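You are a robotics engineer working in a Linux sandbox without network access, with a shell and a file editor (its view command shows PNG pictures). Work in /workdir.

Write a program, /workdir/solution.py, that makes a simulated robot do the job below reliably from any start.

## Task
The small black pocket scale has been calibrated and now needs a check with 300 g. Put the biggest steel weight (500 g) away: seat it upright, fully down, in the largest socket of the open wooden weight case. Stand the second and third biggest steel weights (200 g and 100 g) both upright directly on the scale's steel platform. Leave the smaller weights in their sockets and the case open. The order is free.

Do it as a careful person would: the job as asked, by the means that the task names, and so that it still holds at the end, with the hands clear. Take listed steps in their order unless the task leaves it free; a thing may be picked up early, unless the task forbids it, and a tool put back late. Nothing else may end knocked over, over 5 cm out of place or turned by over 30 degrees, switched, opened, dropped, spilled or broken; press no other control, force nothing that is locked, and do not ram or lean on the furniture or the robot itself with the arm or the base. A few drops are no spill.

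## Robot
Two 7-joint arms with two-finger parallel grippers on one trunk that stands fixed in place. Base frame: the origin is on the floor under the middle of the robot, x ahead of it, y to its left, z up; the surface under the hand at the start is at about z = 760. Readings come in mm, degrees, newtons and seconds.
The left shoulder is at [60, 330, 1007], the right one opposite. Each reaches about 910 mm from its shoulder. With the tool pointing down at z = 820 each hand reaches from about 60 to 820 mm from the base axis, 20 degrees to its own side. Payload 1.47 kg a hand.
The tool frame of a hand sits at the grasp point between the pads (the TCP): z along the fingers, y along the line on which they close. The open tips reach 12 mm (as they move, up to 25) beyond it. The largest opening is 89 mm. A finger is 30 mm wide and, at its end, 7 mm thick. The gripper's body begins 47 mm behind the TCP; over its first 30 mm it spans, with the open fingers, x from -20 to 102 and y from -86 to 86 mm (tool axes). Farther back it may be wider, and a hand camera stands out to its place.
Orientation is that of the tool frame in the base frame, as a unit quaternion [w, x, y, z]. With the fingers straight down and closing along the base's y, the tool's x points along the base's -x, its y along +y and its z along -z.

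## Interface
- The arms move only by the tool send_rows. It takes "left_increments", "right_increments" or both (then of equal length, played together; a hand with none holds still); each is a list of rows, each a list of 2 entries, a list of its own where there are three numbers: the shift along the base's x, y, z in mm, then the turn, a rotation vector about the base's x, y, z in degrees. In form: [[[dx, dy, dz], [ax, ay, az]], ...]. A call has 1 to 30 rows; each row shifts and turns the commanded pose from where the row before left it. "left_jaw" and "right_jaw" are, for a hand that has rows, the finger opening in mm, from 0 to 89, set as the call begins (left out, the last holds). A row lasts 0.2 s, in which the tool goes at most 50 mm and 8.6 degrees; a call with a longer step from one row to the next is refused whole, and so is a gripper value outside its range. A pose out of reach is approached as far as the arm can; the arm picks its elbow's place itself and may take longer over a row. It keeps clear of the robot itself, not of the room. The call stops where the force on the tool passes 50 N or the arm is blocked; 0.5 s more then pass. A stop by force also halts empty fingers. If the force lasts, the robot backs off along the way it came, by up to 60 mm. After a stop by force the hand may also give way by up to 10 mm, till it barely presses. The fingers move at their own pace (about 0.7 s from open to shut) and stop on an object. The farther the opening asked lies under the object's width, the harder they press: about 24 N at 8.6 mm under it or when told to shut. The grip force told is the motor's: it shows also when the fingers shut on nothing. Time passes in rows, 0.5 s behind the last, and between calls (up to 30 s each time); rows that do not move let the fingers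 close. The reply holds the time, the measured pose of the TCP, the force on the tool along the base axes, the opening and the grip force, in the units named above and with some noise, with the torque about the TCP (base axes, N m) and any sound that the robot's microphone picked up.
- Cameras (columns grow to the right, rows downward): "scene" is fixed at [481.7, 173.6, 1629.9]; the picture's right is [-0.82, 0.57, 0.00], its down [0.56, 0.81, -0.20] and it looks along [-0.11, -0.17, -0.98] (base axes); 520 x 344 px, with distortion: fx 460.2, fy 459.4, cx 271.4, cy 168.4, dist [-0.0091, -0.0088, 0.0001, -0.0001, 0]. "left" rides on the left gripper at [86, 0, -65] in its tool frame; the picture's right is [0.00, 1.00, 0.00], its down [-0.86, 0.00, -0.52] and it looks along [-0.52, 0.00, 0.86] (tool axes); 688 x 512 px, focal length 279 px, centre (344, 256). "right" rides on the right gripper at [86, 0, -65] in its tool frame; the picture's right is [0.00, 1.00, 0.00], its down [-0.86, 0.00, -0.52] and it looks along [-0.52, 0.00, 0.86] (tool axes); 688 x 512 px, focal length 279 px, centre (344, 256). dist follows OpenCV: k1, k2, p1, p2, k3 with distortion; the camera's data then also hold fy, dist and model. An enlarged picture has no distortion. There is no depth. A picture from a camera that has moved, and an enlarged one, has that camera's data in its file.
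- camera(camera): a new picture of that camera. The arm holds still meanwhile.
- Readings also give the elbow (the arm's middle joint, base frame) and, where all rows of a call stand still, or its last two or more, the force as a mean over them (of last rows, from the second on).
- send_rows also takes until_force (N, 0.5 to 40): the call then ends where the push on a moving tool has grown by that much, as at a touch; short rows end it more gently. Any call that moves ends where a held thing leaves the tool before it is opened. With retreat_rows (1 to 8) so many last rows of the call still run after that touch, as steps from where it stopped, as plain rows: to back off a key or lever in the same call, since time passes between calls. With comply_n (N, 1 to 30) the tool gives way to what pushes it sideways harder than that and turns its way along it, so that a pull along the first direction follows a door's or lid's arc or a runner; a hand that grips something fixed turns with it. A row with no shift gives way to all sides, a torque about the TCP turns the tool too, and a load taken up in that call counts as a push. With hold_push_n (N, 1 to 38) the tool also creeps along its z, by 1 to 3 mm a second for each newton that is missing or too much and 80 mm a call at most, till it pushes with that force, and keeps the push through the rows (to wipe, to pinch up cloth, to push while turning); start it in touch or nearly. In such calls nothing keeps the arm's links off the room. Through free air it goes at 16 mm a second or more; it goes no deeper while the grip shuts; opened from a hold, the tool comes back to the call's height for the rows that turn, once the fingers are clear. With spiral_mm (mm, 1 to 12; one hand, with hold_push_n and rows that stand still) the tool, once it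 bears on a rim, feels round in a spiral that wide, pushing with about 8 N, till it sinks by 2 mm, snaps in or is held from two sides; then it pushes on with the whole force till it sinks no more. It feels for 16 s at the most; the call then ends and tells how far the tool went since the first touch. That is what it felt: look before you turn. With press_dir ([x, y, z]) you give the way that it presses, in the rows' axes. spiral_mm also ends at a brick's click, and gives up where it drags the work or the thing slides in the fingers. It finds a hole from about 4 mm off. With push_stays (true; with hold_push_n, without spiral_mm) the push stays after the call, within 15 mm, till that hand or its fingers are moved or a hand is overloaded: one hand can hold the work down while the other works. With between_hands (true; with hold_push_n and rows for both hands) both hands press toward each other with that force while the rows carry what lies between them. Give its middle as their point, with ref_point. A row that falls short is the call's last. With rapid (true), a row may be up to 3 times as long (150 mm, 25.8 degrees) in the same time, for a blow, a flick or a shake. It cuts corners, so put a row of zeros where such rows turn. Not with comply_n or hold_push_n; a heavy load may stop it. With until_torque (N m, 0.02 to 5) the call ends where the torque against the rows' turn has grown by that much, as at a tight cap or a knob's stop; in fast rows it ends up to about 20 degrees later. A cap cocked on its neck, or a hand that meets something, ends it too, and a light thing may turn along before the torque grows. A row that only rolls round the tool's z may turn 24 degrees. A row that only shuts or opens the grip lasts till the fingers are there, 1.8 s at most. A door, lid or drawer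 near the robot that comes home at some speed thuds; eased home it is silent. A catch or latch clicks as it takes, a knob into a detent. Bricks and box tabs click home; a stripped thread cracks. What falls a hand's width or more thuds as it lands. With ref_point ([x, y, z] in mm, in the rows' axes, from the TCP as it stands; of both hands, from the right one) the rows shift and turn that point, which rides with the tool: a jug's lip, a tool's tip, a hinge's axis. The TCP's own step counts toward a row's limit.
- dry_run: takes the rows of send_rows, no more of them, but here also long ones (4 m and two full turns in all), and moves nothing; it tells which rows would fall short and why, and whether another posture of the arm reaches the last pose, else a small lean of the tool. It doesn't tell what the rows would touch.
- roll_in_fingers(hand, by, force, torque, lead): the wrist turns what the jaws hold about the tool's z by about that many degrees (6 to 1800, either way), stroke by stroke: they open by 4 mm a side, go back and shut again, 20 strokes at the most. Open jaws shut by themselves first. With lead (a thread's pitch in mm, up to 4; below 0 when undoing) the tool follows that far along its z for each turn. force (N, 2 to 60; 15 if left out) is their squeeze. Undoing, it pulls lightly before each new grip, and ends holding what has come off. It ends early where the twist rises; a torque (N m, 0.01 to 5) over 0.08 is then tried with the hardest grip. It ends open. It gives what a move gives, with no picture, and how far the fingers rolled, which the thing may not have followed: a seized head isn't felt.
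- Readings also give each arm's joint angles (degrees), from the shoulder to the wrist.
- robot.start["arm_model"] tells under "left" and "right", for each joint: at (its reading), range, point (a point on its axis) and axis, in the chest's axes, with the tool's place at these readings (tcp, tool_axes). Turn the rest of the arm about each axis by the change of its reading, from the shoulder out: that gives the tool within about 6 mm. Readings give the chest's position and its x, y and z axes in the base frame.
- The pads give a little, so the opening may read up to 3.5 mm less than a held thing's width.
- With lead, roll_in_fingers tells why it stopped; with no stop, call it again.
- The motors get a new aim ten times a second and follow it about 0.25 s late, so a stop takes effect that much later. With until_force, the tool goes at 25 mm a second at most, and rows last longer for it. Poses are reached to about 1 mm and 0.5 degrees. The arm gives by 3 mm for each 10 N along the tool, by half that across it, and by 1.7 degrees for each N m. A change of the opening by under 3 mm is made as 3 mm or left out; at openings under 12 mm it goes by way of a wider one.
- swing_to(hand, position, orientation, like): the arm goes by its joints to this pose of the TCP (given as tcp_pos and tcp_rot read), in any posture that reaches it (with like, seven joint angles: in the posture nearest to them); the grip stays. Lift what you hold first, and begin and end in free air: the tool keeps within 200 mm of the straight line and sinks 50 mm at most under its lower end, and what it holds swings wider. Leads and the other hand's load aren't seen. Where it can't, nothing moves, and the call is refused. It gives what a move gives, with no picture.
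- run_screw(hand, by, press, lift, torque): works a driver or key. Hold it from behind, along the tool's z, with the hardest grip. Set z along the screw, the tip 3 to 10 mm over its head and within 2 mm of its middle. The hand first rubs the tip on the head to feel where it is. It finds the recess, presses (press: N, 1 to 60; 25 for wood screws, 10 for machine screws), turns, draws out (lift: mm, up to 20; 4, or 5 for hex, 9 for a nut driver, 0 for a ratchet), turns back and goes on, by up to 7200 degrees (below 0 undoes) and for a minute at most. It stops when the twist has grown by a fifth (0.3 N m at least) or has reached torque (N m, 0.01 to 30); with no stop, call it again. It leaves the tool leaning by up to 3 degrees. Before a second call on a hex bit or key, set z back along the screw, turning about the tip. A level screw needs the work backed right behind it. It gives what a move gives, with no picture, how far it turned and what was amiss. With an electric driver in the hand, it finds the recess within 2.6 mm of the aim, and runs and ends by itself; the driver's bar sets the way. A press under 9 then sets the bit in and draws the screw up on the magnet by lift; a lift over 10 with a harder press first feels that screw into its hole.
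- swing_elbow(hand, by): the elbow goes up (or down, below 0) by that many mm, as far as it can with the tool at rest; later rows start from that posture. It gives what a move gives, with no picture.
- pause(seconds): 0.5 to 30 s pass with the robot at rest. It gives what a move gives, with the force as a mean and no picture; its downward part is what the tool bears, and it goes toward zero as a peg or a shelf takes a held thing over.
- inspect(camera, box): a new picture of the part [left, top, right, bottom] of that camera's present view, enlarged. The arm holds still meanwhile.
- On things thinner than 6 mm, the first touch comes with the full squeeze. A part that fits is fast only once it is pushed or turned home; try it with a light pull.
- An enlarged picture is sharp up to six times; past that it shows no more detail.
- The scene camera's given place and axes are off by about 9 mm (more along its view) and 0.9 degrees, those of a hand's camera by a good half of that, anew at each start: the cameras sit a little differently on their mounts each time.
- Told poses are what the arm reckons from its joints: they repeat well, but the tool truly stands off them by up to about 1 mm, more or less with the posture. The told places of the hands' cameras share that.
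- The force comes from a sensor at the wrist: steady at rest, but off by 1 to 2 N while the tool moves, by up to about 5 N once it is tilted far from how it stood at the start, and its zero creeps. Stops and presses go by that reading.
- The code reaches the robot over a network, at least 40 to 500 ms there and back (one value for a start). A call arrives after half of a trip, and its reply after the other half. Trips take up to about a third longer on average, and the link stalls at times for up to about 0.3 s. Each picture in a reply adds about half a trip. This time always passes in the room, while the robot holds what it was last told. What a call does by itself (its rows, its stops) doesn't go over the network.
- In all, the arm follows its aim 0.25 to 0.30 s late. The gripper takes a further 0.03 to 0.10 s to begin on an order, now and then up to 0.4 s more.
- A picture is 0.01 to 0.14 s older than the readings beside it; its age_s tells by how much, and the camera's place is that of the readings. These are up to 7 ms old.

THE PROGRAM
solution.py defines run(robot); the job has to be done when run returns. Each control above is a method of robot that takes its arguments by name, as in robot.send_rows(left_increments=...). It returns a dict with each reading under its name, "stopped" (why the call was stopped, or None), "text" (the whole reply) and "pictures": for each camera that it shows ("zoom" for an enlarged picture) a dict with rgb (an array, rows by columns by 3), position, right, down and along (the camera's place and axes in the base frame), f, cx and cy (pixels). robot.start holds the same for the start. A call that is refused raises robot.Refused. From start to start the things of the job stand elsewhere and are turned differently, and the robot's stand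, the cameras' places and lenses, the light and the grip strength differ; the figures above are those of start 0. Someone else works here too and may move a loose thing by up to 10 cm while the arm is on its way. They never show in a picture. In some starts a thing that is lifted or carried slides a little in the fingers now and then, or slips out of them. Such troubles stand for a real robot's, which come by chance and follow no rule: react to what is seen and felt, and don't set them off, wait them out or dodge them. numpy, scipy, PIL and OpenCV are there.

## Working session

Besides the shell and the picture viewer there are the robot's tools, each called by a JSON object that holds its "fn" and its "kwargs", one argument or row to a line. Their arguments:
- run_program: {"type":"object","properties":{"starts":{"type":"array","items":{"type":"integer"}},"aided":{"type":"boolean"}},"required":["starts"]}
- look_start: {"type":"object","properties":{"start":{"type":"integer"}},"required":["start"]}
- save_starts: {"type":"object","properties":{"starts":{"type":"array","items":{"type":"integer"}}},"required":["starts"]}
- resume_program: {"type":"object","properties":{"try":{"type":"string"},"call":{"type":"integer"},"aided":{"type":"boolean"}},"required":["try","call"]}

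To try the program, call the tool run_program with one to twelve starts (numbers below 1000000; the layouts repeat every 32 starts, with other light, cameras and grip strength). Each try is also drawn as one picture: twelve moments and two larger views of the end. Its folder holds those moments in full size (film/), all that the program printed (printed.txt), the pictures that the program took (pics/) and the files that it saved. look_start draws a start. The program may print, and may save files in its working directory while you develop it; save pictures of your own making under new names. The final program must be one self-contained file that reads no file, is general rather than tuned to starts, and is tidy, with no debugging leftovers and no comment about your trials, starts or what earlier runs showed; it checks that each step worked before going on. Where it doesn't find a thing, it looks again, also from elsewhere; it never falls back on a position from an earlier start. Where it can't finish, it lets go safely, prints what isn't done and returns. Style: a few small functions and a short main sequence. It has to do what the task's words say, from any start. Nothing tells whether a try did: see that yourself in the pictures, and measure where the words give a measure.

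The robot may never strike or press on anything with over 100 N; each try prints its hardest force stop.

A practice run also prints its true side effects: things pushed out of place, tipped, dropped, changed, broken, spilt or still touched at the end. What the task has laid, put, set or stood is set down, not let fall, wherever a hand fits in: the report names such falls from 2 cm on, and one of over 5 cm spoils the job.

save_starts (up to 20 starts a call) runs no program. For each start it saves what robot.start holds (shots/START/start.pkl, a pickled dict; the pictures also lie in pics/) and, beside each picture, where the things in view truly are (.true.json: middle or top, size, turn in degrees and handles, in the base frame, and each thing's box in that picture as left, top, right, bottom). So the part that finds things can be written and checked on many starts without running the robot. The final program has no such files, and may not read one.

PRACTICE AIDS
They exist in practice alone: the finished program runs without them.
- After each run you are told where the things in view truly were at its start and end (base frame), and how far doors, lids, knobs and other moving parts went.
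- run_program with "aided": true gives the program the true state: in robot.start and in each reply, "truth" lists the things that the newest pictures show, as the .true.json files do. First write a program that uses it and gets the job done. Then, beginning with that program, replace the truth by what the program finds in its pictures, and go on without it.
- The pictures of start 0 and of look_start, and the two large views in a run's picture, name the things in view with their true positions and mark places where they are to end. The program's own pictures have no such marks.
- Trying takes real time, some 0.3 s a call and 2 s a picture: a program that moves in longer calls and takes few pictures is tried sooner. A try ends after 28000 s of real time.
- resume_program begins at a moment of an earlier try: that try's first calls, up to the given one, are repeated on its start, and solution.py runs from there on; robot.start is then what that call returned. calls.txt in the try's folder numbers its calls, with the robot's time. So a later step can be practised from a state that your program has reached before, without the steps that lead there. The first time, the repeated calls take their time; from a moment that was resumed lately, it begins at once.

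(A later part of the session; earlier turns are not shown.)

{"fn": "run_program", "kwargs": {
  "starts": [2001,2034,2067,2100,2133,2166,2199,2232,2265,2298,2331,2364]
}}

```text
start 2001: the program ran to its end; ended at 163 s after 102 calls; force stops 0; side effects: none; picture: runs/035_start2001/film.png
truly, at the start (base frame, mm): calibration weight middle [550.0, 150.0, 814.0], turned -90.0 degrees; five hundred gram socket top [539.0, -21.0, 766.0], turned -90.0 degrees; two hundred gram weight middle [539.0, -68.0, 790.0], turned -109.0 degrees; pocket scale platform top [550.0, 150.0, 781.0], turned -90.0 degrees; hundred gram weight middle [539.0, -108.0, 788.0], turned -98.0 degrees; tare key middle [487.0, 130.0, 779.0], slid to -0.0 (shut 0.0, open 1.0); mode key middle [494.0, 130.0, 779.0], slid to -0.0 (shut 0.0, open 1.0); power key middle [500.0, 130.0, 780.0], slid to -0.0 (shut 0.0, open 1.0); pocket scale middle [536.0, 150.0, 771.0], turned -90.0 degrees; case hook middle [497.0, -103.0, 775.0], turned to 70.0 degrees (shut 0.0, open 70.0); fifty gram weight middle [539.0, -142.0, 787.0], turned -87.0 degrees; twenty gram weight middle [539.0, -171.0, 787.0], turned -76.0 degrees; weight case lid middle [607.0, -120.0, 820.0], turned to 92.0 degrees (shut 0.0, open 92.0); twenty gram weight middle [539.0, -198.0, 787.0], turned -65.0 degrees; weight case middle [536.0, -120.0, 773.0], turned -90.0 degrees; ten gram weight middle [539.0, -224.0, 787.0], turned -54.0 degrees
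truly, at the end (base frame, mm): calibration weight middle [540.0, -21.0, 799.0], turned -85.0 degrees; five hundred gram socket top [539.0, -21.0, 766.0], turned -90.0 degrees; two hundred gram weight middle [569.0, 150.0, 806.0], turned -109.0 degrees; pocket scale platform top [550.0, 150.0, 781.0], turned -90.0 degrees; hundred gram weight middle [532.0, 150.0, 801.0], turned -97.0 degrees; power key middle [500.0, 130.0, 779.0], slid to -0.0 (shut 0.0, open 1.0); mode key middle [494.0, 130.0, 779.0], slid to -0.0 (shut 0.0, open 1.0); tare key middle [487.0, 130.0, 779.0], slid to -0.0 (shut 0.0, open 1.0); pocket scale middle [536.0, 150.0, 771.0], turned -90.0 degrees; case hook middle [497.0, -103.0, 775.0], turned to 70.0 degrees (shut 0.0, open 70.0); weight case lid middle [607.0, -120.0, 820.0], turned to 92.0 degrees (shut 0.0, open 92.0); weight case middle [536.0, -120.0, 773.0], turned -90.0 degrees; fifty gram weight middle [539.0, -142.0, 787.0], turned -87.0 degrees; weighing dish middle [705.0, 375.0, 771.0], turned -90.0 degrees; twenty gram weight middle [539.0, -171.0, 787.0], turned -76.0 degrees; twenty gram weight middle [539.0, -198.0, 787.0], turned -65.0 degrees
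truly, parts that move: tare key slides from 0 (shut) to 1 (open) mm: -0 at the start, -0 to -0 on the way, -0 at the end; mode key slides from 0 (shut) to 1 (open) mm: -0 at the start, -0 to -0 on the way, -0 at the end; power key slides from 0 (shut) to 1 (open) mm: -0 at the start, -0 to -0 on the way, -0 at the end; case hook turns from 0 (shut) to 70 (open) degrees: 70 at the start, 70 to 70 on the way, 70 at the end; weight case lid turns from 0 (shut) to 92 (open) degrees: 92 at the start, 92 to 92 on the way, 92 at the end; tester slider slides from 0 (shut) to 20 (open) mm: 0 at the start, 0 to 0 on the way, 0 at the end
The 100 g weight: it slipped in the fingers.
Done.

start 2034: the program ran to its end; ended at 196 s after 100 calls; force stops 0; side effects: none; picture: runs/035_start2034/film.png
truly, at the start (base frame, mm): calibration weight middle [684.0, 71.0, 814.0], turned -90.0 degrees; five hundred gram socket top [673.0, -100.0, 766.0], turned -90.0 degrees; two hundred gram weight middle [673.0, -147.0, 790.0], turned -109.0 degrees; pocket scale platform top [684.0, 71.0, 781.0], turned -90.0 degrees; hundred gram weight middle [673.0, -186.0, 788.0], turned -98.0 degrees; tare key middle [621.0, 51.0, 779.0], slid to -0.0 (shut 0.0, open 1.0); pocket scale middle [670.0, 71.0, 771.0], turned -90.0 degrees; case hook middle [631.0, -182.0, 775.0], turned to 70.0 degrees (shut 0.0, open 70.0)
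truly, at the end (base frame, mm): calibration weight middle [674.0, -100.0, 799.0], turned -90.0 degrees; five hundred gram socket top [673.0, -100.0, 766.0], turned -90.0 degrees; two hundred gram weight middle [703.0, 70.0, 806.0], turned -110.0 degrees; pocket scale platform top [684.0, 71.0, 781.0], turned -90.0 degrees; hundred gram weight middle [666.0, 71.0, 801.0], turned -98.0 degrees; power key middle [634.0, 51.0, 779.0], slid to -0.0 (shut 0.0, open 1.0); mode key middle [628.0, 51.0, 779.0], slid to -0.0 (shut 0.0, open 1.0); tare key middle [621.0, 51.0, 779.0], slid to -0.0 (shut 0.0, open 1.0); pocket scale middle [670.0, 71.0, 771.0], turned -90.0 degrees; case hook middle [631.0, -182.0, 775.0], turned to 70.0 degrees (shut 0.0, open 70.0); weight case lid middle [741.0, -199.0, 820.0], turned to 92.0 degrees (shut 0.0, open 92.0); weight case middle [670.0, -199.0, 773.0], turned -90.0 degrees; fifty gram weight middle [673.0, -220.0, 787.0], turned -87.0 degrees; tester slider middle [795.0, -187.0, 777.0], slid to 0.0 (shut 0.0, open 20.0); woven mat middle [930.0, 130.0, 761.0], its own corners [[765.0, 360.0, 761.0], [765.0, -100.0, 761.0], [1095.0, -100.0, 761.0], [1095.0, 360.0, 761.0]], 100% lying open; twenty gram weight middle [673.0, -250.0, 787.0], turned -76.0 degrees
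truly, parts that move: tare key slides from 0 (shut) to 1 (open) mm: -0 at the start, -0 to -0 on the way, -0 at the end; case hook turns from 0 (shut) to 70 (open) degrees: 70 at the start, 70 to 70 on the way, 70 at the end; weight case lid turns from 0 (shut) to 92 (open) degrees: 92 at the start, 92 to 92 on the way, 92 at the end; tester slider slides from 0 (shut) to 20 (open) mm: 0 at the start, 0 to 0 on the way, 0 at the end; mode key slides from 0 (shut) to 1 (open) mm: -0 at the start, -0 to -0 on the way, -0 at the end; power key slides from 0 (shut) to 1 (open) mm: -0 at the start, -0 to -0 on the way, -0 at the end; right work table drawer slides from 0 (shut) to 661 (open) mm: 0 at the start, 0 to 0 on the way, 0 at the end
Done.

start 2067: the program ran to its end; ended at 241 s after 138 calls; force stops 0; side effects: none; picture: runs/035_start2067/film.png
truly, at the start (base frame, mm): calibration weight middle [602.0, 200.0, 814.0], turned -90.0 degrees; five hundred gram socket top [591.0, 29.0, 766.0], turned -90.0 degrees; two hundred gram weight middle [591.0, -18.0, 790.0], turned -109.0 degrees; pocket scale platform top [602.0, 200.0, 781.0], turned -90.0 degrees; hundred gram weight middle [591.0, -58.0, 788.0], turned -98.0 degrees; case hook middle [549.0, -53.0, 775.0], turned to 70.0 degrees (shut 0.0, open 70.0); fifty gram weight middle [591.0, -92.0, 787.0], turned -87.0 degrees; twenty gram weight middle [591.0, -121.0, 787.0], turned -76.0 degrees; weight case middle [588.0, -70.0, 773.0], turned -90.0 degrees; twenty gram weight middle [591.0, -148.0, 787.0], turned -65.0 degrees; ten gram weight middle [591.0, -174.0, 787.0], turned -54.0 degrees; weight case lid middle [659.0, -70.0, 820.0], turned to 92.0 degrees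 (shut 0.0, open 92.0); tare key middle [539.0, 180.0, 779.0], slid to -0.0 (shut 0.0, open 1.0); mode key middle [546.0, 180.0, 780.0], slid to -0.0 (shut 0.0, open 1.0); pocket scale middle [588.0, 200.0, 771.0], turned -90.0 degrees
truly, at the end (base frame, mm): calibration weight middle [591.0, 28.0, 799.0], turned -87.0 degrees; five hundred gram socket top [591.0, 29.0, 766.0], turned -90.0 degrees; two hundred gram weight middle [620.0, 200.0, 806.0], turned -113.0 degrees; pocket scale platform top [602.0, 200.0, 781.0], turned -90.0 degrees; hundred gram weight middle [582.0, 200.0, 801.0], turned -98.0 degrees; power key middle [552.0, 180.0, 779.0], slid to -0.0 (shut 0.0, open 1.0); mode key middle [546.0, 180.0, 779.0], slid to -0.0 (shut 0.0, open 1.0); tare key middle [539.0, 180.0, 779.0], slid to -0.0 (shut 0.0, open 1.0); pocket scale middle [588.0, 200.0, 771.0], turned -90.0 degrees; case hook middle [549.0, -53.0, 775.0], turned to 70.0 degrees (shut 0.0, open 70.0); weight case lid middle [659.0, -70.0, 820.0], turned to 92.0 degrees (shut 0.0, open 92.0); weight case middle [588.0, -70.0, 773.0], turned -90.0 degrees; fifty gram weight middle [591.0, -92.0, 787.0], turned -87.0 degrees; twenty gram weight middle [591.0, -121.0, 787.0], turned -76.0 degrees; weighing dish middle [805.0, 425.0, 771.0], turned -90.0 degrees; twenty gram weight middle [591.0, -148.0, 787.0], turned -65.0 degrees
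truly, parts that move: case hook turns from 0 (shut) to 70 (open) degrees: 70 at the start, 70 to 70 on the way, 70 at the end; weight case lid turns from 0 (shut) to 92 (open) degrees: 92 at the start, 92 to 92 on the way, 92 at the end; tare key slides from 0 (shut) to 1 (open) mm: -0 at the start, -0 to -0 on the way, -0 at the end; mode key slides from 0 (shut) to 1 (open) mm: -0 at the start, -0 to -0 on the way, -0 at the end; power key slides from 0 (shut) to 1 (open) mm: -0 at the start, -0 to -0 on the way, -0 at the end; tester slider slides from 0 (shut) to 20 (open) mm: 0 at the start, 0 to 0 on the way, 0 at the end; left work table drawer slides from 0 (shut) to 661 (open) mm: 0 at the start, 0 to 0 on the way, 0 at the end
The 200 g weight: it slipped in the fingers.
Done.

start 2100: the program ran to its end; ended at 229 s after 122 calls; force stops 0; side effects: none; picture: runs/035_start2100/film.png
truly, at the start (base frame, mm): calibration weight middle [584.0, 258.0, 814.0], turned -90.0 degrees; five hundred gram socket top [573.0, 87.0, 766.0], turned -90.0 degrees; two hundred gram weight middle [573.0, 40.0, 790.0], turned -109.0 degrees; pocket scale platform top [584.0, 258.0, 781.0], turned -90.0 degrees; hundred gram weight middle [573.0, 0.0, 788.0], turned -98.0 degrees; tare key middle [521.0, 238.0, 780.0], slid to -0.0 (shut 0.0, open 1.0); mode key middle [528.0, 238.0, 780.0], slid to -0.0 (shut 0.0, open 1.0); power key middle [534.0, 238.0, 779.0], slid to -0.0 (shut 0.0, open 1.0); pocket scale middle [570.0, 258.0, 771.0], turned -90.0 degrees; case hook middle [531.0, 5.0, 775.0], turned to 70.0 degrees (shut 0.0, open 70.0); twenty gram weight middle [573.0, -63.0, 787.0], turned -76.0 degrees; twenty gram weight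 middle [573.0, -90.0, 787.0], turned -65.0 degrees; fifty gram weight middle [573.0, -34.0, 787.0], turned -87.0 degrees; ten gram weight middle [573.0, -116.0, 787.0], turned -54.0 degrees; weighing dish middle [705.0, 425.0, 771.0], turned -90.0 degrees; weight case middle [570.0, -12.0, 773.0], turned -90.0 degrees
truly, at the end (base frame, mm): calibration weight middle [573.0, 86.0, 799.0], turned -87.0 degrees; five hundred gram socket top [573.0, 87.0, 766.0], turned -90.0 degrees; two hundred gram weight middle [603.0, 258.0, 806.0], turned -111.0 degrees; pocket scale platform top [584.0, 258.0, 781.0], turned -90.0 degrees; hundred gram weight middle [565.0, 257.0, 801.0], turned -96.0 degrees; power key middle [534.0, 238.0, 779.0], slid to -0.0 (shut 0.0, open 1.0); mode key middle [528.0, 238.0, 779.0], slid to -0.0 (shut 0.0, open 1.0); tare key middle [521.0, 238.0, 779.0], slid to -0.0 (shut 0.0, open 1.0); pocket scale middle [570.0, 258.0, 771.0], turned -90.0 degrees; weighing dish middle [705.0, 425.0, 771.0], turned -90.0 degrees; case hook middle [531.0, 5.0, 775.0], turned to 70.0 degrees (shut 0.0, open 70.0); weight case lid middle [641.0, -12.0, 820.0], turned to 92.0 degrees (shut 0.0, open 92.0); weight case middle [570.0, -12.0, 773.0], turned -90.0 degrees; fifty gram weight middle [573.0, -34.0, 787.0], turned -87.0 degrees; twenty gram weight middle [573.0, -63.0, 787.0], turned -76.0 degrees; small weighing dish middle [800.0, 425.0, 768.0], turned -90.0 degrees
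truly, parts that move: tare key slides from 0 (shut) to 1 (open) mm: -0 at the start, -0 to -0 on the way, -0 at the end; mode key slides from 0 (shut) to 1 (open) mm: -0 at the start, -0 to -0 on the way, -0 at the end; power key slides from 0 (shut) to 1 (open) mm: -0 at the start, -0 to -0 on the way, -0 at the end; case hook turns from 0 (shut) to 70 (open) degrees: 70 at the start, 70 to 70 on the way, 70 at the end; weight case lid turns from 0 (shut) to 92 (open) degrees: 92 at the start, 92 to 92 on the way, 92 at the end; tester slider slides from 0 (shut) to 20 (open) mm: 0 at the start, 0 to 0 on the way, 0 at the end; right work table drawer slides from 0 (shut) to 661 (open) mm: 0 at the start, 0 to 0 on the way, 0 at the end
The 100 g weight: it slipped in the fingers.
Done.

start 2133: the program ran to its end; ended at 165 s after 100 calls; force stops 0; side effects: none; picture: runs/035_start2133/film.png
truly, at the start (base frame, mm): calibration weight middle [539.0, 200.0, 814.0], turned -90.0 degrees; five hundred gram socket top [528.0, 29.0, 766.0], turned -90.0 degrees; two hundred gram weight middle [528.0, -18.0, 790.0], turned -109.0 degrees; pocket scale platform top [539.0, 200.0, 781.0], turned -90.0 degrees; hundred gram weight middle [528.0, -58.0, 788.0], turned -98.0 degrees; tare key middle [476.0, 180.0, 779.0], slid to -0.0 (shut 0.0, open 1.0); mode key middle [483.0, 180.0, 779.0], slid to -0.0 (shut 0.0, open 1.0); power key middle [489.0, 180.0, 779.0], slid to -0.0 (shut 0.0, open 1.0); pocket scale middle [525.0, 200.0, 771.0], turned -90.0 degrees; case hook middle [486.0, -53.0, 775.0], turned to 70.0 degrees (shut 0.0, open 70.0); fifty gram weight middle [528.0, -92.0, 787.0], turned -87.0 degrees; weight case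 lid middle [596.0, -70.0, 820.0], turned to 92.0 degrees (shut 0.0, open 92.0); twenty gram weight middle [528.0, -121.0, 787.0], turned -76.0 degrees; twenty gram weight middle [528.0, -148.0, 787.0], turned -65.0 degrees; weight case middle [525.0, -70.0, 773.0], turned -90.0 degrees; ten gram weight middle [528.0, -174.0, 787.0], turned -54.0 degrees
truly, at the end (base frame, mm): calibration weight middle [529.0, 29.0, 799.0], turned -90.0 degrees; five hundred gram socket top [528.0, 29.0, 766.0], turned -90.0 degrees; two hundred gram weight middle [557.0, 200.0, 806.0], turned -108.0 degrees; pocket scale platform top [539.0, 200.0, 781.0], turned -90.0 degrees; hundred gram weight middle [521.0, 200.0, 801.0], turned -98.0 degrees; power key middle [489.0, 180.0, 779.0], slid to -0.0 (shut 0.0, open 1.0); mode key middle [483.0, 180.0, 779.0], slid to -0.0 (shut 0.0, open 1.0); tare key middle [476.0, 180.0, 779.0], slid to -0.0 (shut 0.0, open 1.0); pocket scale middle [525.0, 200.0, 771.0], turned -90.0 degrees; case hook middle [486.0, -53.0, 775.0], turned to 70.0 degrees (shut 0.0, open 70.0); weight case lid middle [596.0, -70.0, 820.0], turned to 92.0 degrees (shut 0.0, open 92.0); weight case middle [525.0, -70.0, 773.0], turned -90.0 degrees; fifty gram weight middle [528.0, -92.0, 787.0], turned -87.0 degrees; twenty gram weight middle [528.0, -121.0, 787.0], turned -76.0 degrees; twenty gram weight middle [528.0, -148.0, 787.0], turned -65.0 degrees; weighing dish middle [755.0, 425.0, 771.0], turned -90.0 degrees
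truly, parts that move: tare key slides from 0 (shut) to 1 (open) mm: -0 at the start, -0 to -0 on the way, -0 at the end; mode key slides from 0 (shut) to 1 (open) mm: -0 at the start, -0 to -0 on the way, -0 at the end; power key slides from 0 (shut) to 1 (open) mm: -0 at the start, -0 to -0 on the way, -0 at the end; case hook turns from 0 (shut) to 70 (open) degrees: 70 at the start, 70 to 70 on the way, 70 at the end; weight case lid turns from 0 (shut) to 92 (open) degrees: 92 at the start, 92 to 92 on the way, 92 at the end; tester slider slides from 0 (shut) to 20 (open) mm: 0 at the start, 0 to 0 on the way, 0 at the end
Done.

start 2166: the program ran to its end; ended at 178 s after 100 calls; force stops 0; side effects: none; picture: runs/035_start2166/film.png
truly, at the start (base frame, mm): calibration weight middle [534.0, 55.0, 814.0], turned -90.0 degrees; five hundred gram socket top [523.0, -116.0, 766.0], turned -90.0 degrees; two hundred gram weight middle [523.0, -163.0, 790.0], turned -109.0 degrees; pocket scale platform top [534.0, 55.0, 781.0], turned -90.0 degrees; hundred gram weight middle [523.0, -203.0, 788.0], turned -98.0 degrees; case hook middle [481.0, -198.0, 775.0], turned to 70.0 degrees (shut 0.0, open 70.0); fifty gram weight middle [523.0, -237.0, 787.0], turned -87.0 degrees; weight case lid middle [590.0, -215.0, 820.0], turned to 92.0 degrees (shut 0.0, open 92.0); twenty gram weight middle [523.0, -266.0, 787.0], turned -76.0 degrees; weight case middle [520.0, -215.0, 773.0], turned -90.0 degrees; twenty gram weight middle [523.0, -293.0, 787.0], turned -65.0 degrees; ten gram weight middle [523.0, -319.0, 787.0], turned -54.0 degrees; tare key middle [471.0, 35.0, 779.0], slid to -0.0 (shut 0.0, open 1.0); mode key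 middle [478.0, 35.0, 779.0], slid to -0.0 (shut 0.0, open 1.0); power key middle [484.0, 35.0, 780.0], slid to -0.0 (shut 0.0, open 1.0); pocket scale middle [520.0, 55.0, 771.0], turned -90.0 degrees
truly, at the end (base frame, mm): calibration weight middle [523.0, -116.0, 799.0], turned -85.0 degrees; five hundred gram socket top [523.0, -116.0, 766.0], turned -90.0 degrees; two hundred gram weight middle [555.0, 54.0, 806.0], turned -111.0 degrees; pocket scale platform top [534.0, 55.0, 781.0], turned -90.0 degrees; hundred gram weight middle [515.0, 55.0, 801.0], turned -98.0 degrees; power key middle [484.0, 35.0, 779.0], slid to -0.0 (shut 0.0, open 1.0); mode key middle [478.0, 35.0, 779.0], slid to -0.0 (shut 0.0, open 1.0); tare key middle [471.0, 35.0, 779.0], slid to -0.0 (shut 0.0, open 1.0); pocket scale middle [520.0, 55.0, 771.0], turned -90.0 degrees; case hook middle [481.0, -198.0, 775.0], turned to 70.0 degrees (shut 0.0, open 70.0); weight case lid middle [590.0, -215.0, 820.0], turned to 92.0 degrees (shut 0.0, open 92.0); weight case middle [520.0, -215.0, 773.0], turned -90.0 degrees; fifty gram weight middle [523.0, -237.0, 787.0], turned -87.0 degrees; woven mat middle [780.0, 30.0, 761.0], its own corners [[615.0, 260.0, 761.0], [615.0, -200.0, 761.0], [945.0, -200.0, 761.0], [945.0, 260.0, 761.0]], 100% lying open; twenty gram weight middle [523.0, -266.0, 787.0], turned -76.0 degrees; weighing dish middle [655.0, 325.0, 771.0], turned -90.0 degrees
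truly, parts that move: case hook turns from 0 (shut) to 70 (open) degrees: 70 at the start, 70 to 70 on the way, 70 at the end; weight case lid turns from 0 (shut) to 92 (open) degrees: 92 at the start, 92 to 92 on the way, 92 at the end; tare key slides from 0 (shut) to 1 (open) mm: -0 at the start, -0 to -0 on the way, -0 at the end; mode key slides from 0 (shut) to 1 (open) mm: -0 at the start, -0 to -0 on the way, -0 at the end; power key slides from 0 (shut) to 1 (open) mm: -0 at the start, -0 to -0 on the way, -0 at the end
Done.

start 2199: the program ran to its end; ended at 172 s after 102 calls; force stops 0; side effects: none; picture: runs/035_start2199/film.png
truly, at the start (base frame, mm): calibration weight middle [684.0, 265.0, 814.0], turned -90.0 degrees; five hundred gram socket top [673.0, 94.0, 766.0], turned -90.0 degrees; two hundred gram weight middle [673.0, 47.0, 790.0], turned -109.0 degrees; pocket scale platform top [684.0, 265.0, 781.0], turned -90.0 degrees; hundred gram weight middle [673.0, 7.0, 788.0], turned -98.0 degrees; case hook middle [631.0, 12.0, 775.0], turned to 70.0 degrees (shut 0.0, open 70.0); twenty gram weight middle [673.0, -56.0, 787.0], turned -76.0 degrees; twenty gram weight middle [673.0, -83.0, 787.0], turned -65.0 degrees; fifty gram weight middle [673.0, -27.0, 787.0], turned -87.0 degrees; ten gram weight middle [673.0, -109.0, 787.0], turned -54.0 degrees; weight case middle [670.0, -5.0, 773.0], turned -90.0 degrees; weight case lid middle [741.0, -5.0, 820.0], turned to 92.0 degrees (shut 0.0, open 92.0); tare key middle [621.0, 245.0, 779.0], slid to -0.0 (shut 0.0, open 1.0); tester slider middle [794.0, -187.0, 777.0], slid to 0.0 (shut 0.0, open 20.0)
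truly, at the end (base frame, mm): calibration weight middle [673.0, 93.0, 799.0], turned -90.0 degrees; five hundred gram socket top [673.0, 94.0, 766.0], turned -90.0 degrees; two hundred gram weight middle [702.0, 265.0, 806.0], turned -110.0 degrees; pocket scale platform top [684.0, 265.0, 781.0], turned -90.0 degrees; hundred gram weight middle [665.0, 265.0, 801.0], turned -98.0 degrees; power key middle [634.0, 245.0, 779.0], slid to -0.0 (shut 0.0, open 1.0); mode key middle [628.0, 245.0, 779.0], slid to -0.0 (shut 0.0, open 1.0); tare key middle [621.0, 245.0, 779.0], slid to -0.0 (shut 0.0, open 1.0); pocket scale middle [670.0, 265.0, 771.0], turned -90.0 degrees; weighing dish middle [805.0, 425.0, 771.0], turned -90.0 degrees; case hook middle [631.0, 12.0, 775.0], turned to 70.0 degrees (shut 0.0, open 70.0); weight case lid middle [741.0, -5.0, 820.0], turned to 92.0 degrees (shut 0.0, open 92.0); weight case middle [670.0, -5.0, 773.0], turned -90.0 degrees; fifty gram weight middle [673.0, -27.0, 787.0], turned -87.0 degrees; small weighing dish middle [900.0, 425.0, 768.0], turned -90.0 degrees; twenty gram weight middle [673.0, -56.0, 787.0], turned -76.0 degrees
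truly, parts that move: case hook turns from 0 (shut) to 70 (open) degrees: 70 at the start, 70 to 70 on the way, 70 at the end; weight case lid turns from 0 (shut) to 92 (open) degrees: 92 at the start, 92 to 92 on the way, 92 at the end; tare key slides from 0 (shut) to 1 (open) mm: -0 at the start, -0 to -0 on the way, -0 at the end; tester slider slides from 0 (shut) to 20 (open) mm: 0 at the start, 0 to 0 on the way, 0 at the end; mode key slides from 0 (shut) to 1 (open) mm: -0 at the start, -0 to -0 on the way, -0 at the end; power key slides from 0 (shut) to 1 (open) mm: -0 at the start, -0 to -0 on the way, -0 at the end; left work table drawer slides from 0 (shut) to 661 (open) mm: 0 at the start, 0 to 0 on the way, 0 at the end
Done.

start 2232: the program ran to its end; ended at 286 s after 177 calls; force stops 0; side effects: none; picture: runs/035_start2232/film.png
truly, at the start (base frame, mm): calibration weight middle [534.0, 91.0, 814.0], turned -90.0 degrees; five hundred gram socket top [523.0, -80.0, 766.0], turned -90.0 degrees; two hundred gram weight middle [523.0, -127.0, 790.0], turned -109.0 degrees; pocket scale platform top [534.0, 91.0, 781.0], turned -90.0 degrees; hundred gram weight middle [523.0, -166.0, 788.0], turned -98.0 degrees; weight case lid middle [591.0, -179.0, 820.0], turned to 92.0 degrees (shut 0.0, open 92.0); case hook middle [481.0, -162.0, 775.0], turned to 70.0 degrees (shut 0.0, open 70.0); fifty gram weight middle [523.0, -200.0, 787.0], turned -87.0 degrees; twenty gram weight middle [523.0, -230.0, 787.0], turned -76.0 degrees; weight case middle [520.0, -179.0, 773.0], turned -90.0 degrees; twenty gram weight middle [523.0, -257.0, 787.0], turned -65.0 degrees; ten gram weight middle [523.0, -283.0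, 787.0], turned -54.0 degrees; tare key middle [471.0, 71.0, 779.0], slid to -0.0 (shut 0.0, open 1.0); mode key middle [478.0, 71.0, 780.0], slid to -0.0 (shut 0.0, open 1.0); power key middle [484.0, 71.0, 780.0], slid to -0.0 (shut 0.0, open 1.0); pocket scale middle [520.0, 91.0, 771.0], turned -90.0 degrees
truly, at the end (base frame, mm): calibration weight middle [524.0, -80.0, 799.0], turned -85.0 degrees; five hundred gram socket top [523.0, -80.0, 766.0], turned -90.0 degrees; two hundred gram weight middle [552.0, 91.0, 806.0], turned -109.0 degrees; pocket scale platform top [534.0, 91.0, 781.0], turned -90.0 degrees; hundred gram weight middle [515.0, 91.0, 801.0], turned -96.0 degrees; mode key middle [478.0, 71.0, 779.0], slid to -0.0 (shut 0.0, open 1.0); power key middle [484.0, 71.0, 779.0], slid to -0.0 (shut 0.0, open 1.0); tare key middle [471.0, 71.0, 779.0], slid to -0.0 (shut 0.0, open 1.0); pocket scale middle [520.0, 91.0, 771.0], turned -90.0 degrees; case hook middle [482.0, -161.0, 775.0], turned to 70.0 degrees (shut 0.0, open 70.0); weighing dish middle [655.0, 275.0, 771.0], turned -90.0 degrees; weight case lid middle [591.0, -179.0, 820.0], turned to 92.0 degrees (shut 0.0, open 92.0); weight case middle [520.0, -179.0, 773.0], turned -90.0 degrees; fifty gram weight middle [523.0, -200.0, 787.0], turned -87.0 degrees; twenty gram weight middle [523.0, -230.0, 787.0], turned -76.0 degrees; woven mat middle [780.0, -20.0, 761.0], its own corners [[615.0, 210.0, 761.0], [615.0, -250.0, 761.0], [945.0, -250.0, 761.0], [945.0, 210.0, 761.0]], 100% lying open
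truly, parts that move: weight case lid turns from 0 (shut) to 92 (open) degrees: 92 at the start, 92 to 92 on the way, 92 at the end; case hook turns from 0 (shut) to 70 (open) degrees: 70 at the start, 70 to 70 on the way, 70 at the end; tare key slides from 0 (shut) to 1 (open) mm: -0 at the start, -0 to -0 on the way, -0 at the end; mode key slides from 0 (shut) to 1 (open) mm: -0 at the start, -0 to -0 on the way, -0 at the end; power key slides from 0 (shut) to 1 (open) mm: -0 at the start, -0 to -0 on the way, -0 at the end; tester slider slides from 0 (shut) to 20 (open) mm: 0 at the start, 0 to 0 on the way, 0 at the end; left work table drawer slides from 0 (shut) to 661 (open) mm: 0 at the start, 0 to 0 on the way, 0 at the end
The 500 g weight: something was in the way.
The 500 g weight: it slipped in the fingers.
The 100 g weight: it slipped in the fingers.
The 100 g weight: it slipped in the fingers.
Done.

start 2265: the program ran to its end; ended at 226 s after 133 calls; force stops 0; side effects: none; picture: runs/035_start2265/film.png
truly, at the start (base frame, mm): calibration weight middle [634.0, 329.0, 814.0], turned -90.0 degrees; five hundred gram socket top [623.0, 158.0, 766.0], turned -90.0 degrees; two hundred gram weight middle [623.0, 111.0, 790.0], turned -109.0 degrees; pocket scale platform top [634.0, 329.0, 781.0], turned -90.0 degrees; hundred gram weight middle [623.0, 71.0, 788.0], turned -98.0 degrees; ten gram weight middle [623.0, -45.0, 787.0], turned -54.0 degrees; twenty gram weight middle [623.0, -19.0, 787.0], turned -65.0 degrees; twenty gram weight middle [623.0, 8.0, 787.0], turned -76.0 degrees; case hook middle [581.0, 76.0, 775.0], turned to 70.0 degrees (shut 0.0, open 70.0); fifty gram weight middle [623.0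, 37.0, 787.0], turned -87.0 degrees; weight case middle [620.0, 59.0, 773.0], turned -90.0 degrees; weight case lid middle [691.0, 59.0, 820.0], turned to 92.0 degrees (shut 0.0, open 92.0); tare key middle [571.0, 309.0, 780.0], slid to -0.0 (shut 0.0, open 1.0); mode key middle [578.0, 309.0, 780.0], slid to -0.0 (shut 0.0, open 1.0); pocket scale middle [620.0, 329.0, 771.0], turned -90.0 degrees
truly, at the end (base frame, mm): calibration weight middle [623.0, 157.0, 799.0], turned -90.0 degrees; five hundred gram socket top [623.0, 158.0, 766.0], turned -90.0 degrees; two hundred gram weight middle [652.0, 328.0, 806.0], turned -111.0 degrees; pocket scale platform top [634.0, 329.0, 781.0], turned -90.0 degrees; hundred gram weight middle [614.0, 329.0, 801.0], turned -156.0 degrees; power key middle [584.0, 309.0, 779.0], slid to -0.0 (shut 0.0, open 1.0); mode key middle [578.0, 309.0, 779.0], slid to -0.0 (shut 0.0, open 1.0); tare key middle [571.0, 309.0, 779.0], slid to -0.0 (shut 0.0, open 1.0); pocket scale middle [620.0, 329.0, 771.0], turned -90.0 degrees; weighing dish middle [755.0, 475.0, 771.0], turned -90.0 degrees; case hook middle [581.0, 76.0, 775.0], turned to 70.0 degrees (shut 0.0, open 70.0); weight case lid middle [691.0, 59.0, 820.0], turned to 92.0 degrees (shut 0.0, open 92.0); weight case middle [620.0, 59.0, 773.0], turned -90.0 degrees; fifty gram weight middle [623.0, 37.0, 787.0], turned -87.0 degrees; small weighing dish middle [850.0, 475.0, 768.0], turned -90.0 degrees; twenty gram weight middle [623.0, 8.0, 787.0], turned -76.0 degrees
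truly, parts that move: case hook turns from 0 (shut) to 70 (open) degrees: 70 at the start, 70 to 70 on the way, 70 at the end; weight case lid turns from 0 (shut) to 92 (open) degrees: 92 at the start, 92 to 92 on the way, 92 at the end; tare key slides from 0 (shut) to 1 (open) mm: -0 at the start, -0 to -0 on the way, -0 at the end; mode key slides from 0 (shut) to 1 (open) mm: -0 at the start, -0 to -0 on the way, -0 at the end; power key slides from 0 (shut) to 1 (open) mm: -0 at the start, -0 to -0 on the way, -0 at the end; tester slider slides from 0 (shut) to 20 (open) mm: 0 at the start, 0 to 0 on the way, 0 at the end; right work table drawer slides from 0 (shut) to 661 (open) mm: 0 at the start, 0 to 0 on the way, 0 at the end
The 100 g weight: it slipped in the fingers.
Done.

start 2298: the program ran to its end; ended at 200 s after 101 calls; force stops 0; side effects: none; picture: runs/035_start2298/film.png
truly, at the start (base frame, mm): calibration weight middle [534.0, 289.0, 814.0], turned -90.0 degrees; five hundred gram socket top [523.0, 118.0, 766.0], turned -90.0 degrees; two hundred gram weight middle [523.0, 71.0, 790.0], turned -109.0 degrees; pocket scale platform top [534.0, 289.0, 781.0], turned -90.0 degrees; hundred gram weight middle [523.0, 31.0, 788.0], turned -98.0 degrees; tare key middle [471.0, 269.0, 780.0], slid to -0.0 (shut 0.0, open 1.0); mode key middle [478.0, 269.0, 779.0], slid to -0.0 (shut 0.0, open 1.0); power key middle [484.0, 269.0, 779.0], slid to -0.0 (shut 0.0, open 1.0); pocket scale middle [520.0, 289.0, 771.0], turned -90.0 degrees; weight case lid middle [591.0, 19.0, 820.0], turned to 92.0 degrees (shut 0.0, open 92.0); fifty gram weight middle [523.0, -3.0, 787.0], turned -87.0 degrees; twenty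 gram weight middle [523.0, -32.0, 787.0], turned -76.0 degrees; twenty gram weight middle [523.0, -59.0, 787.0], turned -65.0 degrees; ten gram weight middle [523.0, -85.0, 787.0], turned -54.0 degrees; case hook middle [481.0, 36.0, 775.0], turned to 70.0 degrees (shut 0.0, open 70.0); weight case middle [520.0, 19.0, 773.0], turned -90.0 degrees
truly, at the end (base frame, mm): calibration weight middle [523.0, 118.0, 799.0], turned -90.0 degrees; five hundred gram socket top [523.0, 118.0, 766.0], turned -90.0 degrees; two hundred gram weight middle [552.0, 289.0, 806.0], turned -107.0 degrees; pocket scale platform top [534.0, 289.0, 781.0], turned -90.0 degrees; hundred gram weight middle [515.0, 289.0, 801.0], turned -98.0 degrees; power key middle [484.0, 269.0, 779.0], slid to -0.0 (shut 0.0, open 1.0); mode key middle [478.0, 269.0, 779.0], slid to -0.0 (shut 0.0, open 1.0); tare key middle [471.0, 269.0, 779.0], slid to -0.0 (shut 0.0, open 1.0); pocket scale middle [520.0, 289.0, 771.0], turned -90.0 degrees; case hook middle [481.0, 36.0, 775.0], turned to 70.0 degrees (shut 0.0, open 70.0); weighing dish middle [655.0, 475.0, 771.0], turned -90.0 degrees; weight case lid middle [591.0, 19.0, 820.0], turned to 92.0 degrees (shut 0.0, open 92.0); weight case middle [520.0, 19.0, 773.0], turned -90.0 degrees; fifty gram weight middle [523.0, -3.0, 787.0], turned -87.0 degrees; twenty gram weight middle [523.0, -32.0, 787.0], turned -76.0 degrees; woven mat middle [780.0, 180.0, 761.0], its own corners [[615.0, 410.0, 761.0], [615.0, -50.0, 761.0], [945.0, -50.0, 761.0], [945.0, 410.0, 761.0]], 100% lying open
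truly, parts that move: tare key slides from 0 (shut) to 1 (open) mm: -0 at the start, -0 to -0 on the way, -0 at the end; mode key slides from 0 (shut) to 1 (open) mm: -0 at the start, -0 to -0 on the way, -0 at the end; power key slides from 0 (shut) to 1 (open) mm: -0 at the start, -0 to -0 on the way, -0 at the end; weight case lid turns from 0 (shut) to 92 (open) degrees: 92 at the start, 92 to 92 on the way, 92 at the end; case hook turns from 0 (shut) to 70 (open) degrees: 70 at the start, 70 to 70 on the way, 70 at the end; tester slider slides from 0 (shut) to 20 (open) mm: 0 at the start, 0 to 0 on the way, 0 at the end
Done.

start 2331: the program ran to its end; ended at 193 s after 100 calls; force stops 0; side effects: none; picture: runs/035_start2331/film.png
truly, at the start (base frame, mm): calibration weight middle [534.0, 24.0, 814.0], turned -90.0 degrees; five hundred gram socket top [523.0, -147.0, 766.0], turned -90.0 degrees; two hundred gram weight middle [523.0, -194.0, 790.0], turned -109.0 degrees; pocket scale platform top [534.0, 24.0, 781.0], turned -90.0 degrees; hundred gram weight middle [523.0, -234.0, 788.0], turned -98.0 degrees; case hook middle [481.0, -229.0, 775.0], turned to 70.0 degrees (shut 0.0, open 70.0); fifty gram weight middle [523.0, -268.0, 787.0], turned -87.0 degrees; twenty gram weight middle [523.0, -297.0, 787.0], turned -76.0 degrees; twenty gram weight middle [523.0, -324.0, 787.0], turned -65.0 degrees; weight case lid middle [590.0, -246.0, 820.0], turned to 92.0 degrees (shut 0.0, open 92.0); weight case middle [520.0, -246.0, 773.0], turned -90.0 degrees; ten gram weight middle [523.0, -350.0, 787.0], turned -54.0 degrees; tare key middle [471.0, 4.0, 779.0], slid to -0.0 (shut 0.0, open 1.0); mode key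 middle [478.0, 4.0, 779.0], slid to -0.0 (shut 0.0, open 1.0); power key middle [484.0, 4.0, 779.0], slid to -0.0 (shut 0.0, open 1.0); pocket scale middle [520.0, 24.0, 771.0], turned -90.0 degrees
truly, at the end (base frame, mm): calibration weight middle [524.0, -147.0, 799.0], turned -90.0 degrees; five hundred gram socket top [523.0, -147.0, 766.0], turned -90.0 degrees; two hundred gram weight middle [553.0, 24.0, 806.0], turned -110.0 degrees; pocket scale platform top [534.0, 24.0, 781.0], turned -90.0 degrees; hundred gram weight middle [516.0, 24.0, 801.0], turned -98.0 degrees; mode key middle [478.0, 4.0, 779.0], slid to -0.0 (shut 0.0, open 1.0); power key middle [484.0, 4.0, 779.0], slid to -0.0 (shut 0.0, open 1.0); tare key middle [471.0, 4.0, 779.0], slid to -0.0 (shut 0.0, open 1.0); pocket scale middle [520.0, 24.0, 771.0], turned -90.0 degrees; case hook middle [481.0, -229.0, 775.0], turned to 70.0 degrees (shut 0.0, open 70.0); tester slider middle [644.0, -187.0, 777.0], slid to 0.0 (shut 0.0, open 20.0); weight case lid middle [590.0, -246.0, 820.0], turned to 92.0 degrees (shut 0.0, open 92.0); weight case middle [520.0, -246.0, 773.0], turned -90.0 degrees; fifty gram weight middle [523.0, -268.0, 787.0], turned -87.0 degrees; battery tester middle [666.0, -220.0, 770.0], turned -90.0 degrees; twenty gram weight middle [523.0, -297.0, 787.0], turned -76.0 degrees
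truly, parts that move: case hook turns from 0 (shut) to 70 (open) degrees: 70 at the start, 70 to 70 on the way, 70 at the end; weight case lid turns from 0 (shut) to 92 (open) degrees: 92 at the start, 92 to 92 on the way, 92 at the end; tare key slides from 0 (shut) to 1 (open) mm: -0 at the start, -0 to -0 on the way, -0 at the end; mode key slides from 0 (shut) to 1 (open) mm: -0 at the start, -0 to -0 on the way, -0 at the end; power key slides from 0 (shut) to 1 (open) mm: -0 at the start, -0 to -0 on the way, -0 at the end; tester slider slides from 0 (shut) to 20 (open) mm: 0 at the start, 0 to 0 on the way, 0 at the end; right work table drawer slides from 0 (shut) to 661 (open) mm: 0 at the start, 0 to 0 on the way, 0 at the end
Done.

start 2364: the program ran to its end; ended at 197 s after 100 calls; force stops 0; side effects: none; picture: runs/035_start2364/film.png
truly, at the start (base frame, mm): calibration weight middle [534.0, 44.0, 814.0], turned -90.0 degrees; five hundred gram socket top [523.0, -127.0, 766.0], turned -90.0 degrees; two hundred gram weight middle [523.0, -174.0, 790.0], turned -109.0 degrees; pocket scale platform top [534.0, 44.0, 781.0], turned -90.0 degrees; hundred gram weight middle [523.0, -214.0, 788.0], turned -98.0 degrees; case hook middle [481.0, -209.0, 775.0], turned to 70.0 degrees (shut 0.0, open 70.0); weight case lid middle [590.0, -226.0, 820.0], turned to 92.0 degrees (shut 0.0, open 92.0); fifty gram weight middle [523.0, -248.0, 787.0], turned -87.0 degrees; twenty gram weight middle [523.0, -277.0, 787.0], turned -76.0 degrees; weight case middle [520.0, -226.0, 773.0], turned -90.0 degrees; twenty gram weight middle [523.0, -304.0, 787.0], turned -65.0 degrees; ten gram weight middle [523.0, -330.0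, 787.0], turned -54.0 degrees; tare key middle [471.0, 24.0, 779.0], slid to -0.0 (shut 0.0, open 1.0); mode key middle [478.0, 24.0, 779.0], slid to -0.0 (shut 0.0, open 1.0); power key middle [484.0, 24.0, 780.0], slid to -0.0 (shut 0.0, open 1.0); pocket scale middle [520.0, 44.0, 771.0], turned -90.0 degrees
truly, at the end (base frame, mm): calibration weight middle [524.0, -127.0, 799.0], turned -90.0 degrees; five hundred gram socket top [523.0, -127.0, 766.0], turned -90.0 degrees; two hundred gram weight middle [552.0, 44.0, 806.0], turned -109.0 degrees; pocket scale platform top [534.0, 44.0, 781.0], turned -90.0 degrees; hundred gram weight middle [516.0, 44.0, 801.0], turned -98.0 degrees; power key middle [484.0, 24.0, 779.0], slid to -0.0 (shut 0.0, open 1.0); mode key middle [478.0, 24.0, 779.0], slid to -0.0 (shut 0.0, open 1.0); tare key middle [471.0, 24.0, 779.0], slid to -0.0 (shut 0.0, open 1.0); pocket scale middle [520.0, 44.0, 771.0], turned -90.0 degrees; case hook middle [481.0, -209.0, 775.0], turned to 70.0 degrees (shut 0.0, open 70.0); weight case lid middle [590.0, -226.0, 820.0], turned to 92.0 degrees (shut 0.0, open 92.0); weight case middle [520.0, -226.0, 773.0], turned -90.0 degrees; fifty gram weight middle [523.0, -248.0, 787.0], turned -87.0 degrees; woven mat middle [780.0, 80.0, 761.0], its own corners [[615.0, 310.0, 761.0], [615.0, -150.0, 761.0], [945.0, -150.0, 761.0], [945.0, 310.0, 761.0]], 100% lying open; twenty gram weight middle [523.0, -277.0, 787.0], turned -76.0 degrees; tester slider middle [644.0, -237.0, 777.0], slid to 0.0 (shut 0.0, open 20.0)
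truly, parts that move: case hook turns from 0 (shut) to 70 (open) degrees: 70 at the start, 70 to 70 on the way, 70 at the end; weight case lid turns from 0 (shut) to 92 (open) degrees: 92 at the start, 92 to 92 on the way, 92 at the end; tare key slides from 0 (shut) to 1 (open) mm: -0 at the start, -0 to -0 on the way, -0 at the end; mode key slides from 0 (shut) to 1 (open) mm: -0 at the start, -0 to -0 on the way, -0 at the end; power key slides from 0 (shut) to 1 (open) mm: -0 at the start, -0 to -0 on the way, -0 at the end; tester slider slides from 0 (shut) to 20 (open) mm: 0 at the start, 0 to 0 on the way, 0 at the end; right work table drawer slides from 0 (shut) to 661 (open) mm: 0 at the start, 0 to 0 on the way, 0 at the end
Done.
```

View /workdir/runs/035_start2232/film.png

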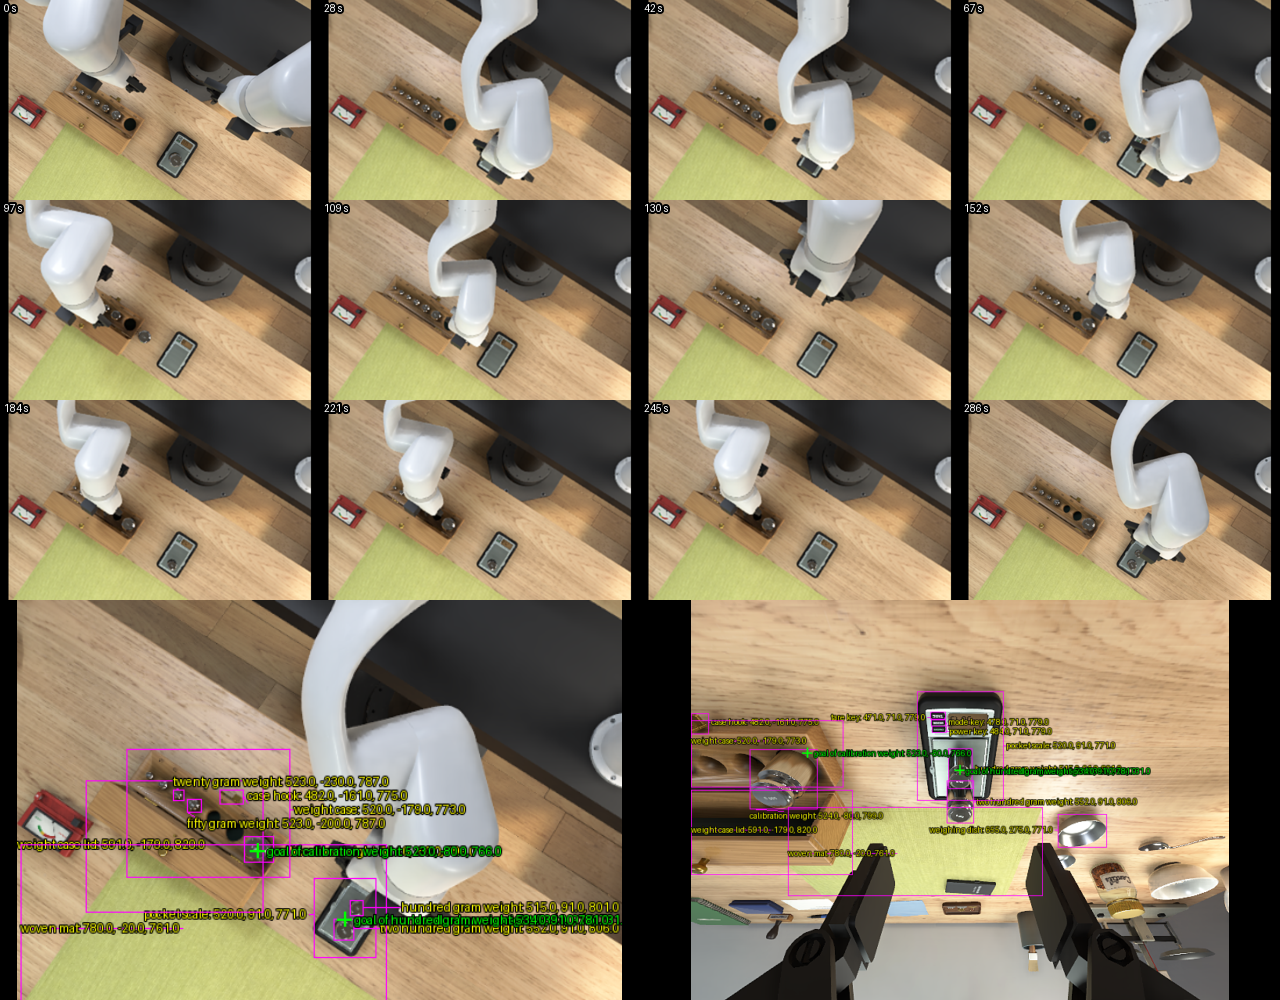

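```bash
cd /workdir/runs; ls 035_start2232 035_start2232/pics | head -80; cut -c1-230 035_start2232/calls.txt | sed -n 20,70p
```

```text
035_start2232:
calls.txt
film
film.png
pics
printed.txt
solution.py

035_start2232/pics:
000_left.json
000_left.png
000_right.json
000_right.png
000_scene.json
000_scene.png
005_left.json
005_left.png
006_right.json
006_right.png
010_right.json
010_right.png
012_right.json
012_right.png
014_right.json
014_right.png
017_right.json
017_right.png
019_right.json
019_right.png
021_right.json
021_right.png
027_right.json
027_right.png
033_right.json
033_right.png
037_right.json
037_right.png
043_right.json
043_right.png
046_right.json
046_right.png
048_right.json
048_right.png
050_right.json
050_right.png
053_right.json
053_right.png
055_right.json
055_right.png
057_right.json
057_right.png
060_right.json
060_right.png
062_right.json
062_right.png
064_right.json
064_right.png
067_right.json
067_right.png
069_right.json
069_right.png
071_right.json
071_right.png
078_right.json
078_right.png
084_right.json
084_right.png
086_right.json
086_right.png
098_right.json
098_right.png
101_right.json
101_right.png
103_right.json
103_right.png
108_right.json
108_right.png
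113_right.json
113_right.png
119_right.json
20 27.1 s dry_run
21 28.1 s send_rows
22 29.3 s send_rows
23 31.9 s send_rows
24 32.0 s camera
25 32.8 s send_rows
26 36.4 s send_rows
27 37.6 s send_rows
28 38.8 s send_rows
29 38.8 s camera
30 41.0 s send_rows
31 41.8 s send_rows
32 41.8 s camera
33 48.5 s send_rows
34 50.3 s send_rows
35 51.0 s send_rows
36 53.0 s send_rows
37 53.0 s camera
38 56.7 s send_rows
39 56.8 s camera
40 58.6 s send_rows
41 58.6 s camera
42 61.1 s send_rows
43 61.1 s camera
44 67.2 s send_rows
45 67.3 s camera
46 69.1 s send_rows
47 69.2 s camera
48 70.8 s send_rows
49 70.9 s camera
50 78.7 s send_rows
51 78.8 s camera
52 80.7 s send_rows
53 80.7 s camera
54 82.5 s send_rows
55 82.6 s camera
56 88.5 s send_rows
57 88.5 s camera
58 91.0 s send_rows
59 91.0 s camera
60 92.7 s send_rows
61 92.8 s camera
62 96.9 s dry_run
63 98.5 s send_rows
64 99.8 s send_rows
65 103.3 s send_rows
66 103.4 s camera
67 104.2 s send_rows
68 107.8 s send_rows
69 109.0 s send_rows
70 110.0 s send_rows
```

```bash
cd /workdir/runs; ls 034_start1003; grep -h -A6 "_jaw': 0.0" 034_start1003/log.txt | cut -c1-260 | tail -40; cat ../dev/slips.py; cat ../dev/build.sh
```

```text
calls.txt
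film
film.png
log.txt
pics
printed.txt
shots.pkl
solution.py
     50.1 send_ l [630.3, 271.3, 841.1] F [-0.2, 0.1, 0.1] w 38.0 J 12 20 -6 118 2 27 -175 {'left_jaw': 0.0} 
     51.5 send_ l [630.6, 271.2, 851.2] F [0.1, 0.4, -4.9] w 38.0 J 12 19 -6 118 1 28 -175 {'until_force': 14} 
      TRUE calibration weight [634. 271. 824.] -90.0 0
   look 9
load 500 g [0.04 0.02 0.   0.  ] 0.93
carry 0.0 35 [954, 1606]
DROP 38 [626.4, 207.1, 851.0]
--
    193.8 send_ l [585.6, 167.7, 819.8] F [0.0, 0.6, -0.1] w 37.6 J 145 -34 -124 119 -56 38 -122 {'left_jaw': 0.0} 
    195.1 send_ l [585.5, 167.6, 830.3] F [-0.3, 0.6, -5.2] w 37.6 J 144 -32 -123 119 -54 38 -124 {'until_force': 14} 
      TRUE calibration weight [590. 168. 803.] -89.0 0
   look 38
load 500 g [ 0.23 -0.94  0.    0.  ] 0.83
carry 0.04 16 [520, 676]
    200.7 send_ l [619.7, 100.8, 855.8] F [-0.3, 0.4, -5.1] w 37.6 J 157 -39 -124 105 -53 48 -122 {'until_force': 6} 
--
    289.7 send_ l [619.2, 52.5, 830.2] F [0.2, 0.3, 0.0] w 24.8 J 49 32 -23 104 9 33 -157 {'left_jaw': 0.0} 
    291.7 send_ l [619.3, 52.6, 859.5] F [0.1, 0.4, -2.4] w 24.8 J 50 30 -25 102 9 37 -157 {'until_force': 14} 
      TRUE two hundred gram weight [623.  52. 820.] -109.0 0
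   look 56
load 200 g [-0.59  0.28  0.    0.  ] 1.14
carry 6.48 61 [2268, 1452]
    299.7 send_ l [561.7, 122.7, 842.5] F [0.0, 0.6, -2.0] w 24.8 J 52 18 -28 124 4 27 -158 {'until_force': 6} 
--
    340.9 send_ l [619.5, 13.2, 820.2] F [0.0, 0.3, -0.1] w 22.0 J 22 35 11 97 -23 37 -133 {'left_jaw': 0.0} 
    342.9 send_ l [619.6, 13.4, 847.3] F [0.1, 0.2, -1.6] w 22.0 J 23 33 10 96 -20 40 -135 {'until_force': 14} 
      TRUE hundred gram weight [623.  13. 815.] -98.0 0
   look 62
load 100 g [-0.87  0.36  0.    0.  ] 0.86
carry 5.02 65 [2429, 1577]
    350.7 send_ l [565.5, 91.6, 822.4] F [0.1, 0.2, -1.4] w 22.0 J 16 21 10 120 -22 28 -136 {'until_force': 6} 
import glob,re,sys,numpy as np
vec=lambda l,k=0: np.array(re.findall(r'\[([^\]]*)\]',l)[k].replace(',',' ').split(),float)
n={}
for d in sorted(glob.glob('/workdir/runs/0*')):
    try: L=open(d+'/log.txt').read().splitlines()
    except: continue
    if any(l.startswith('DROP') for l in L) or int(d.split('/')[-1][:3])<12: continue
    g=None
    for l in L:
        m=re.match(r'\s+([\d.]+) send_ . (\[.*?\]) F .* w ([\d.]+) J',l)
        if m:
            t,p,w=float(m[1]),vec(m[2]),float(m[3])
            if "_jaw': 0" in l: g=(t,p,w); last=(t,p,w); k='500' if w>32 else '200' if w>23.5 else '100'; n[k]=n.get(k,0)+1; continue
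            if g and '_jaw' in l: g=None
            if g and abs(w-last[2])>1.0:
                print(d.split('/')[-1],'grip w',g[2],'z',g[1][2],'->',w,'after %.1f-%.1fs'%(last[0]-g[0],t-g[0]),'from',np.round(last[1]-g[1]),'to',np.round(p-g[1]))
                if w<10: g=None
            last=(t,p,w)
        elif l.startswith('load') and g:
            try: c=vec(l)
            except: continue
            if len(c)==4 and (abs(c[1])>2.2 or abs(c[3])>2): print(d.split('/')[-1],'   slide',g[2],'after %.1fs'%(last[0]-g[0]),l[5:60])
print(n)
cd /workdir/dev; cat sol.py harness.py $@ > ../solution.py; python -m pyflakes ../solution.py 2>/dev/null | grep -v HOOK
```

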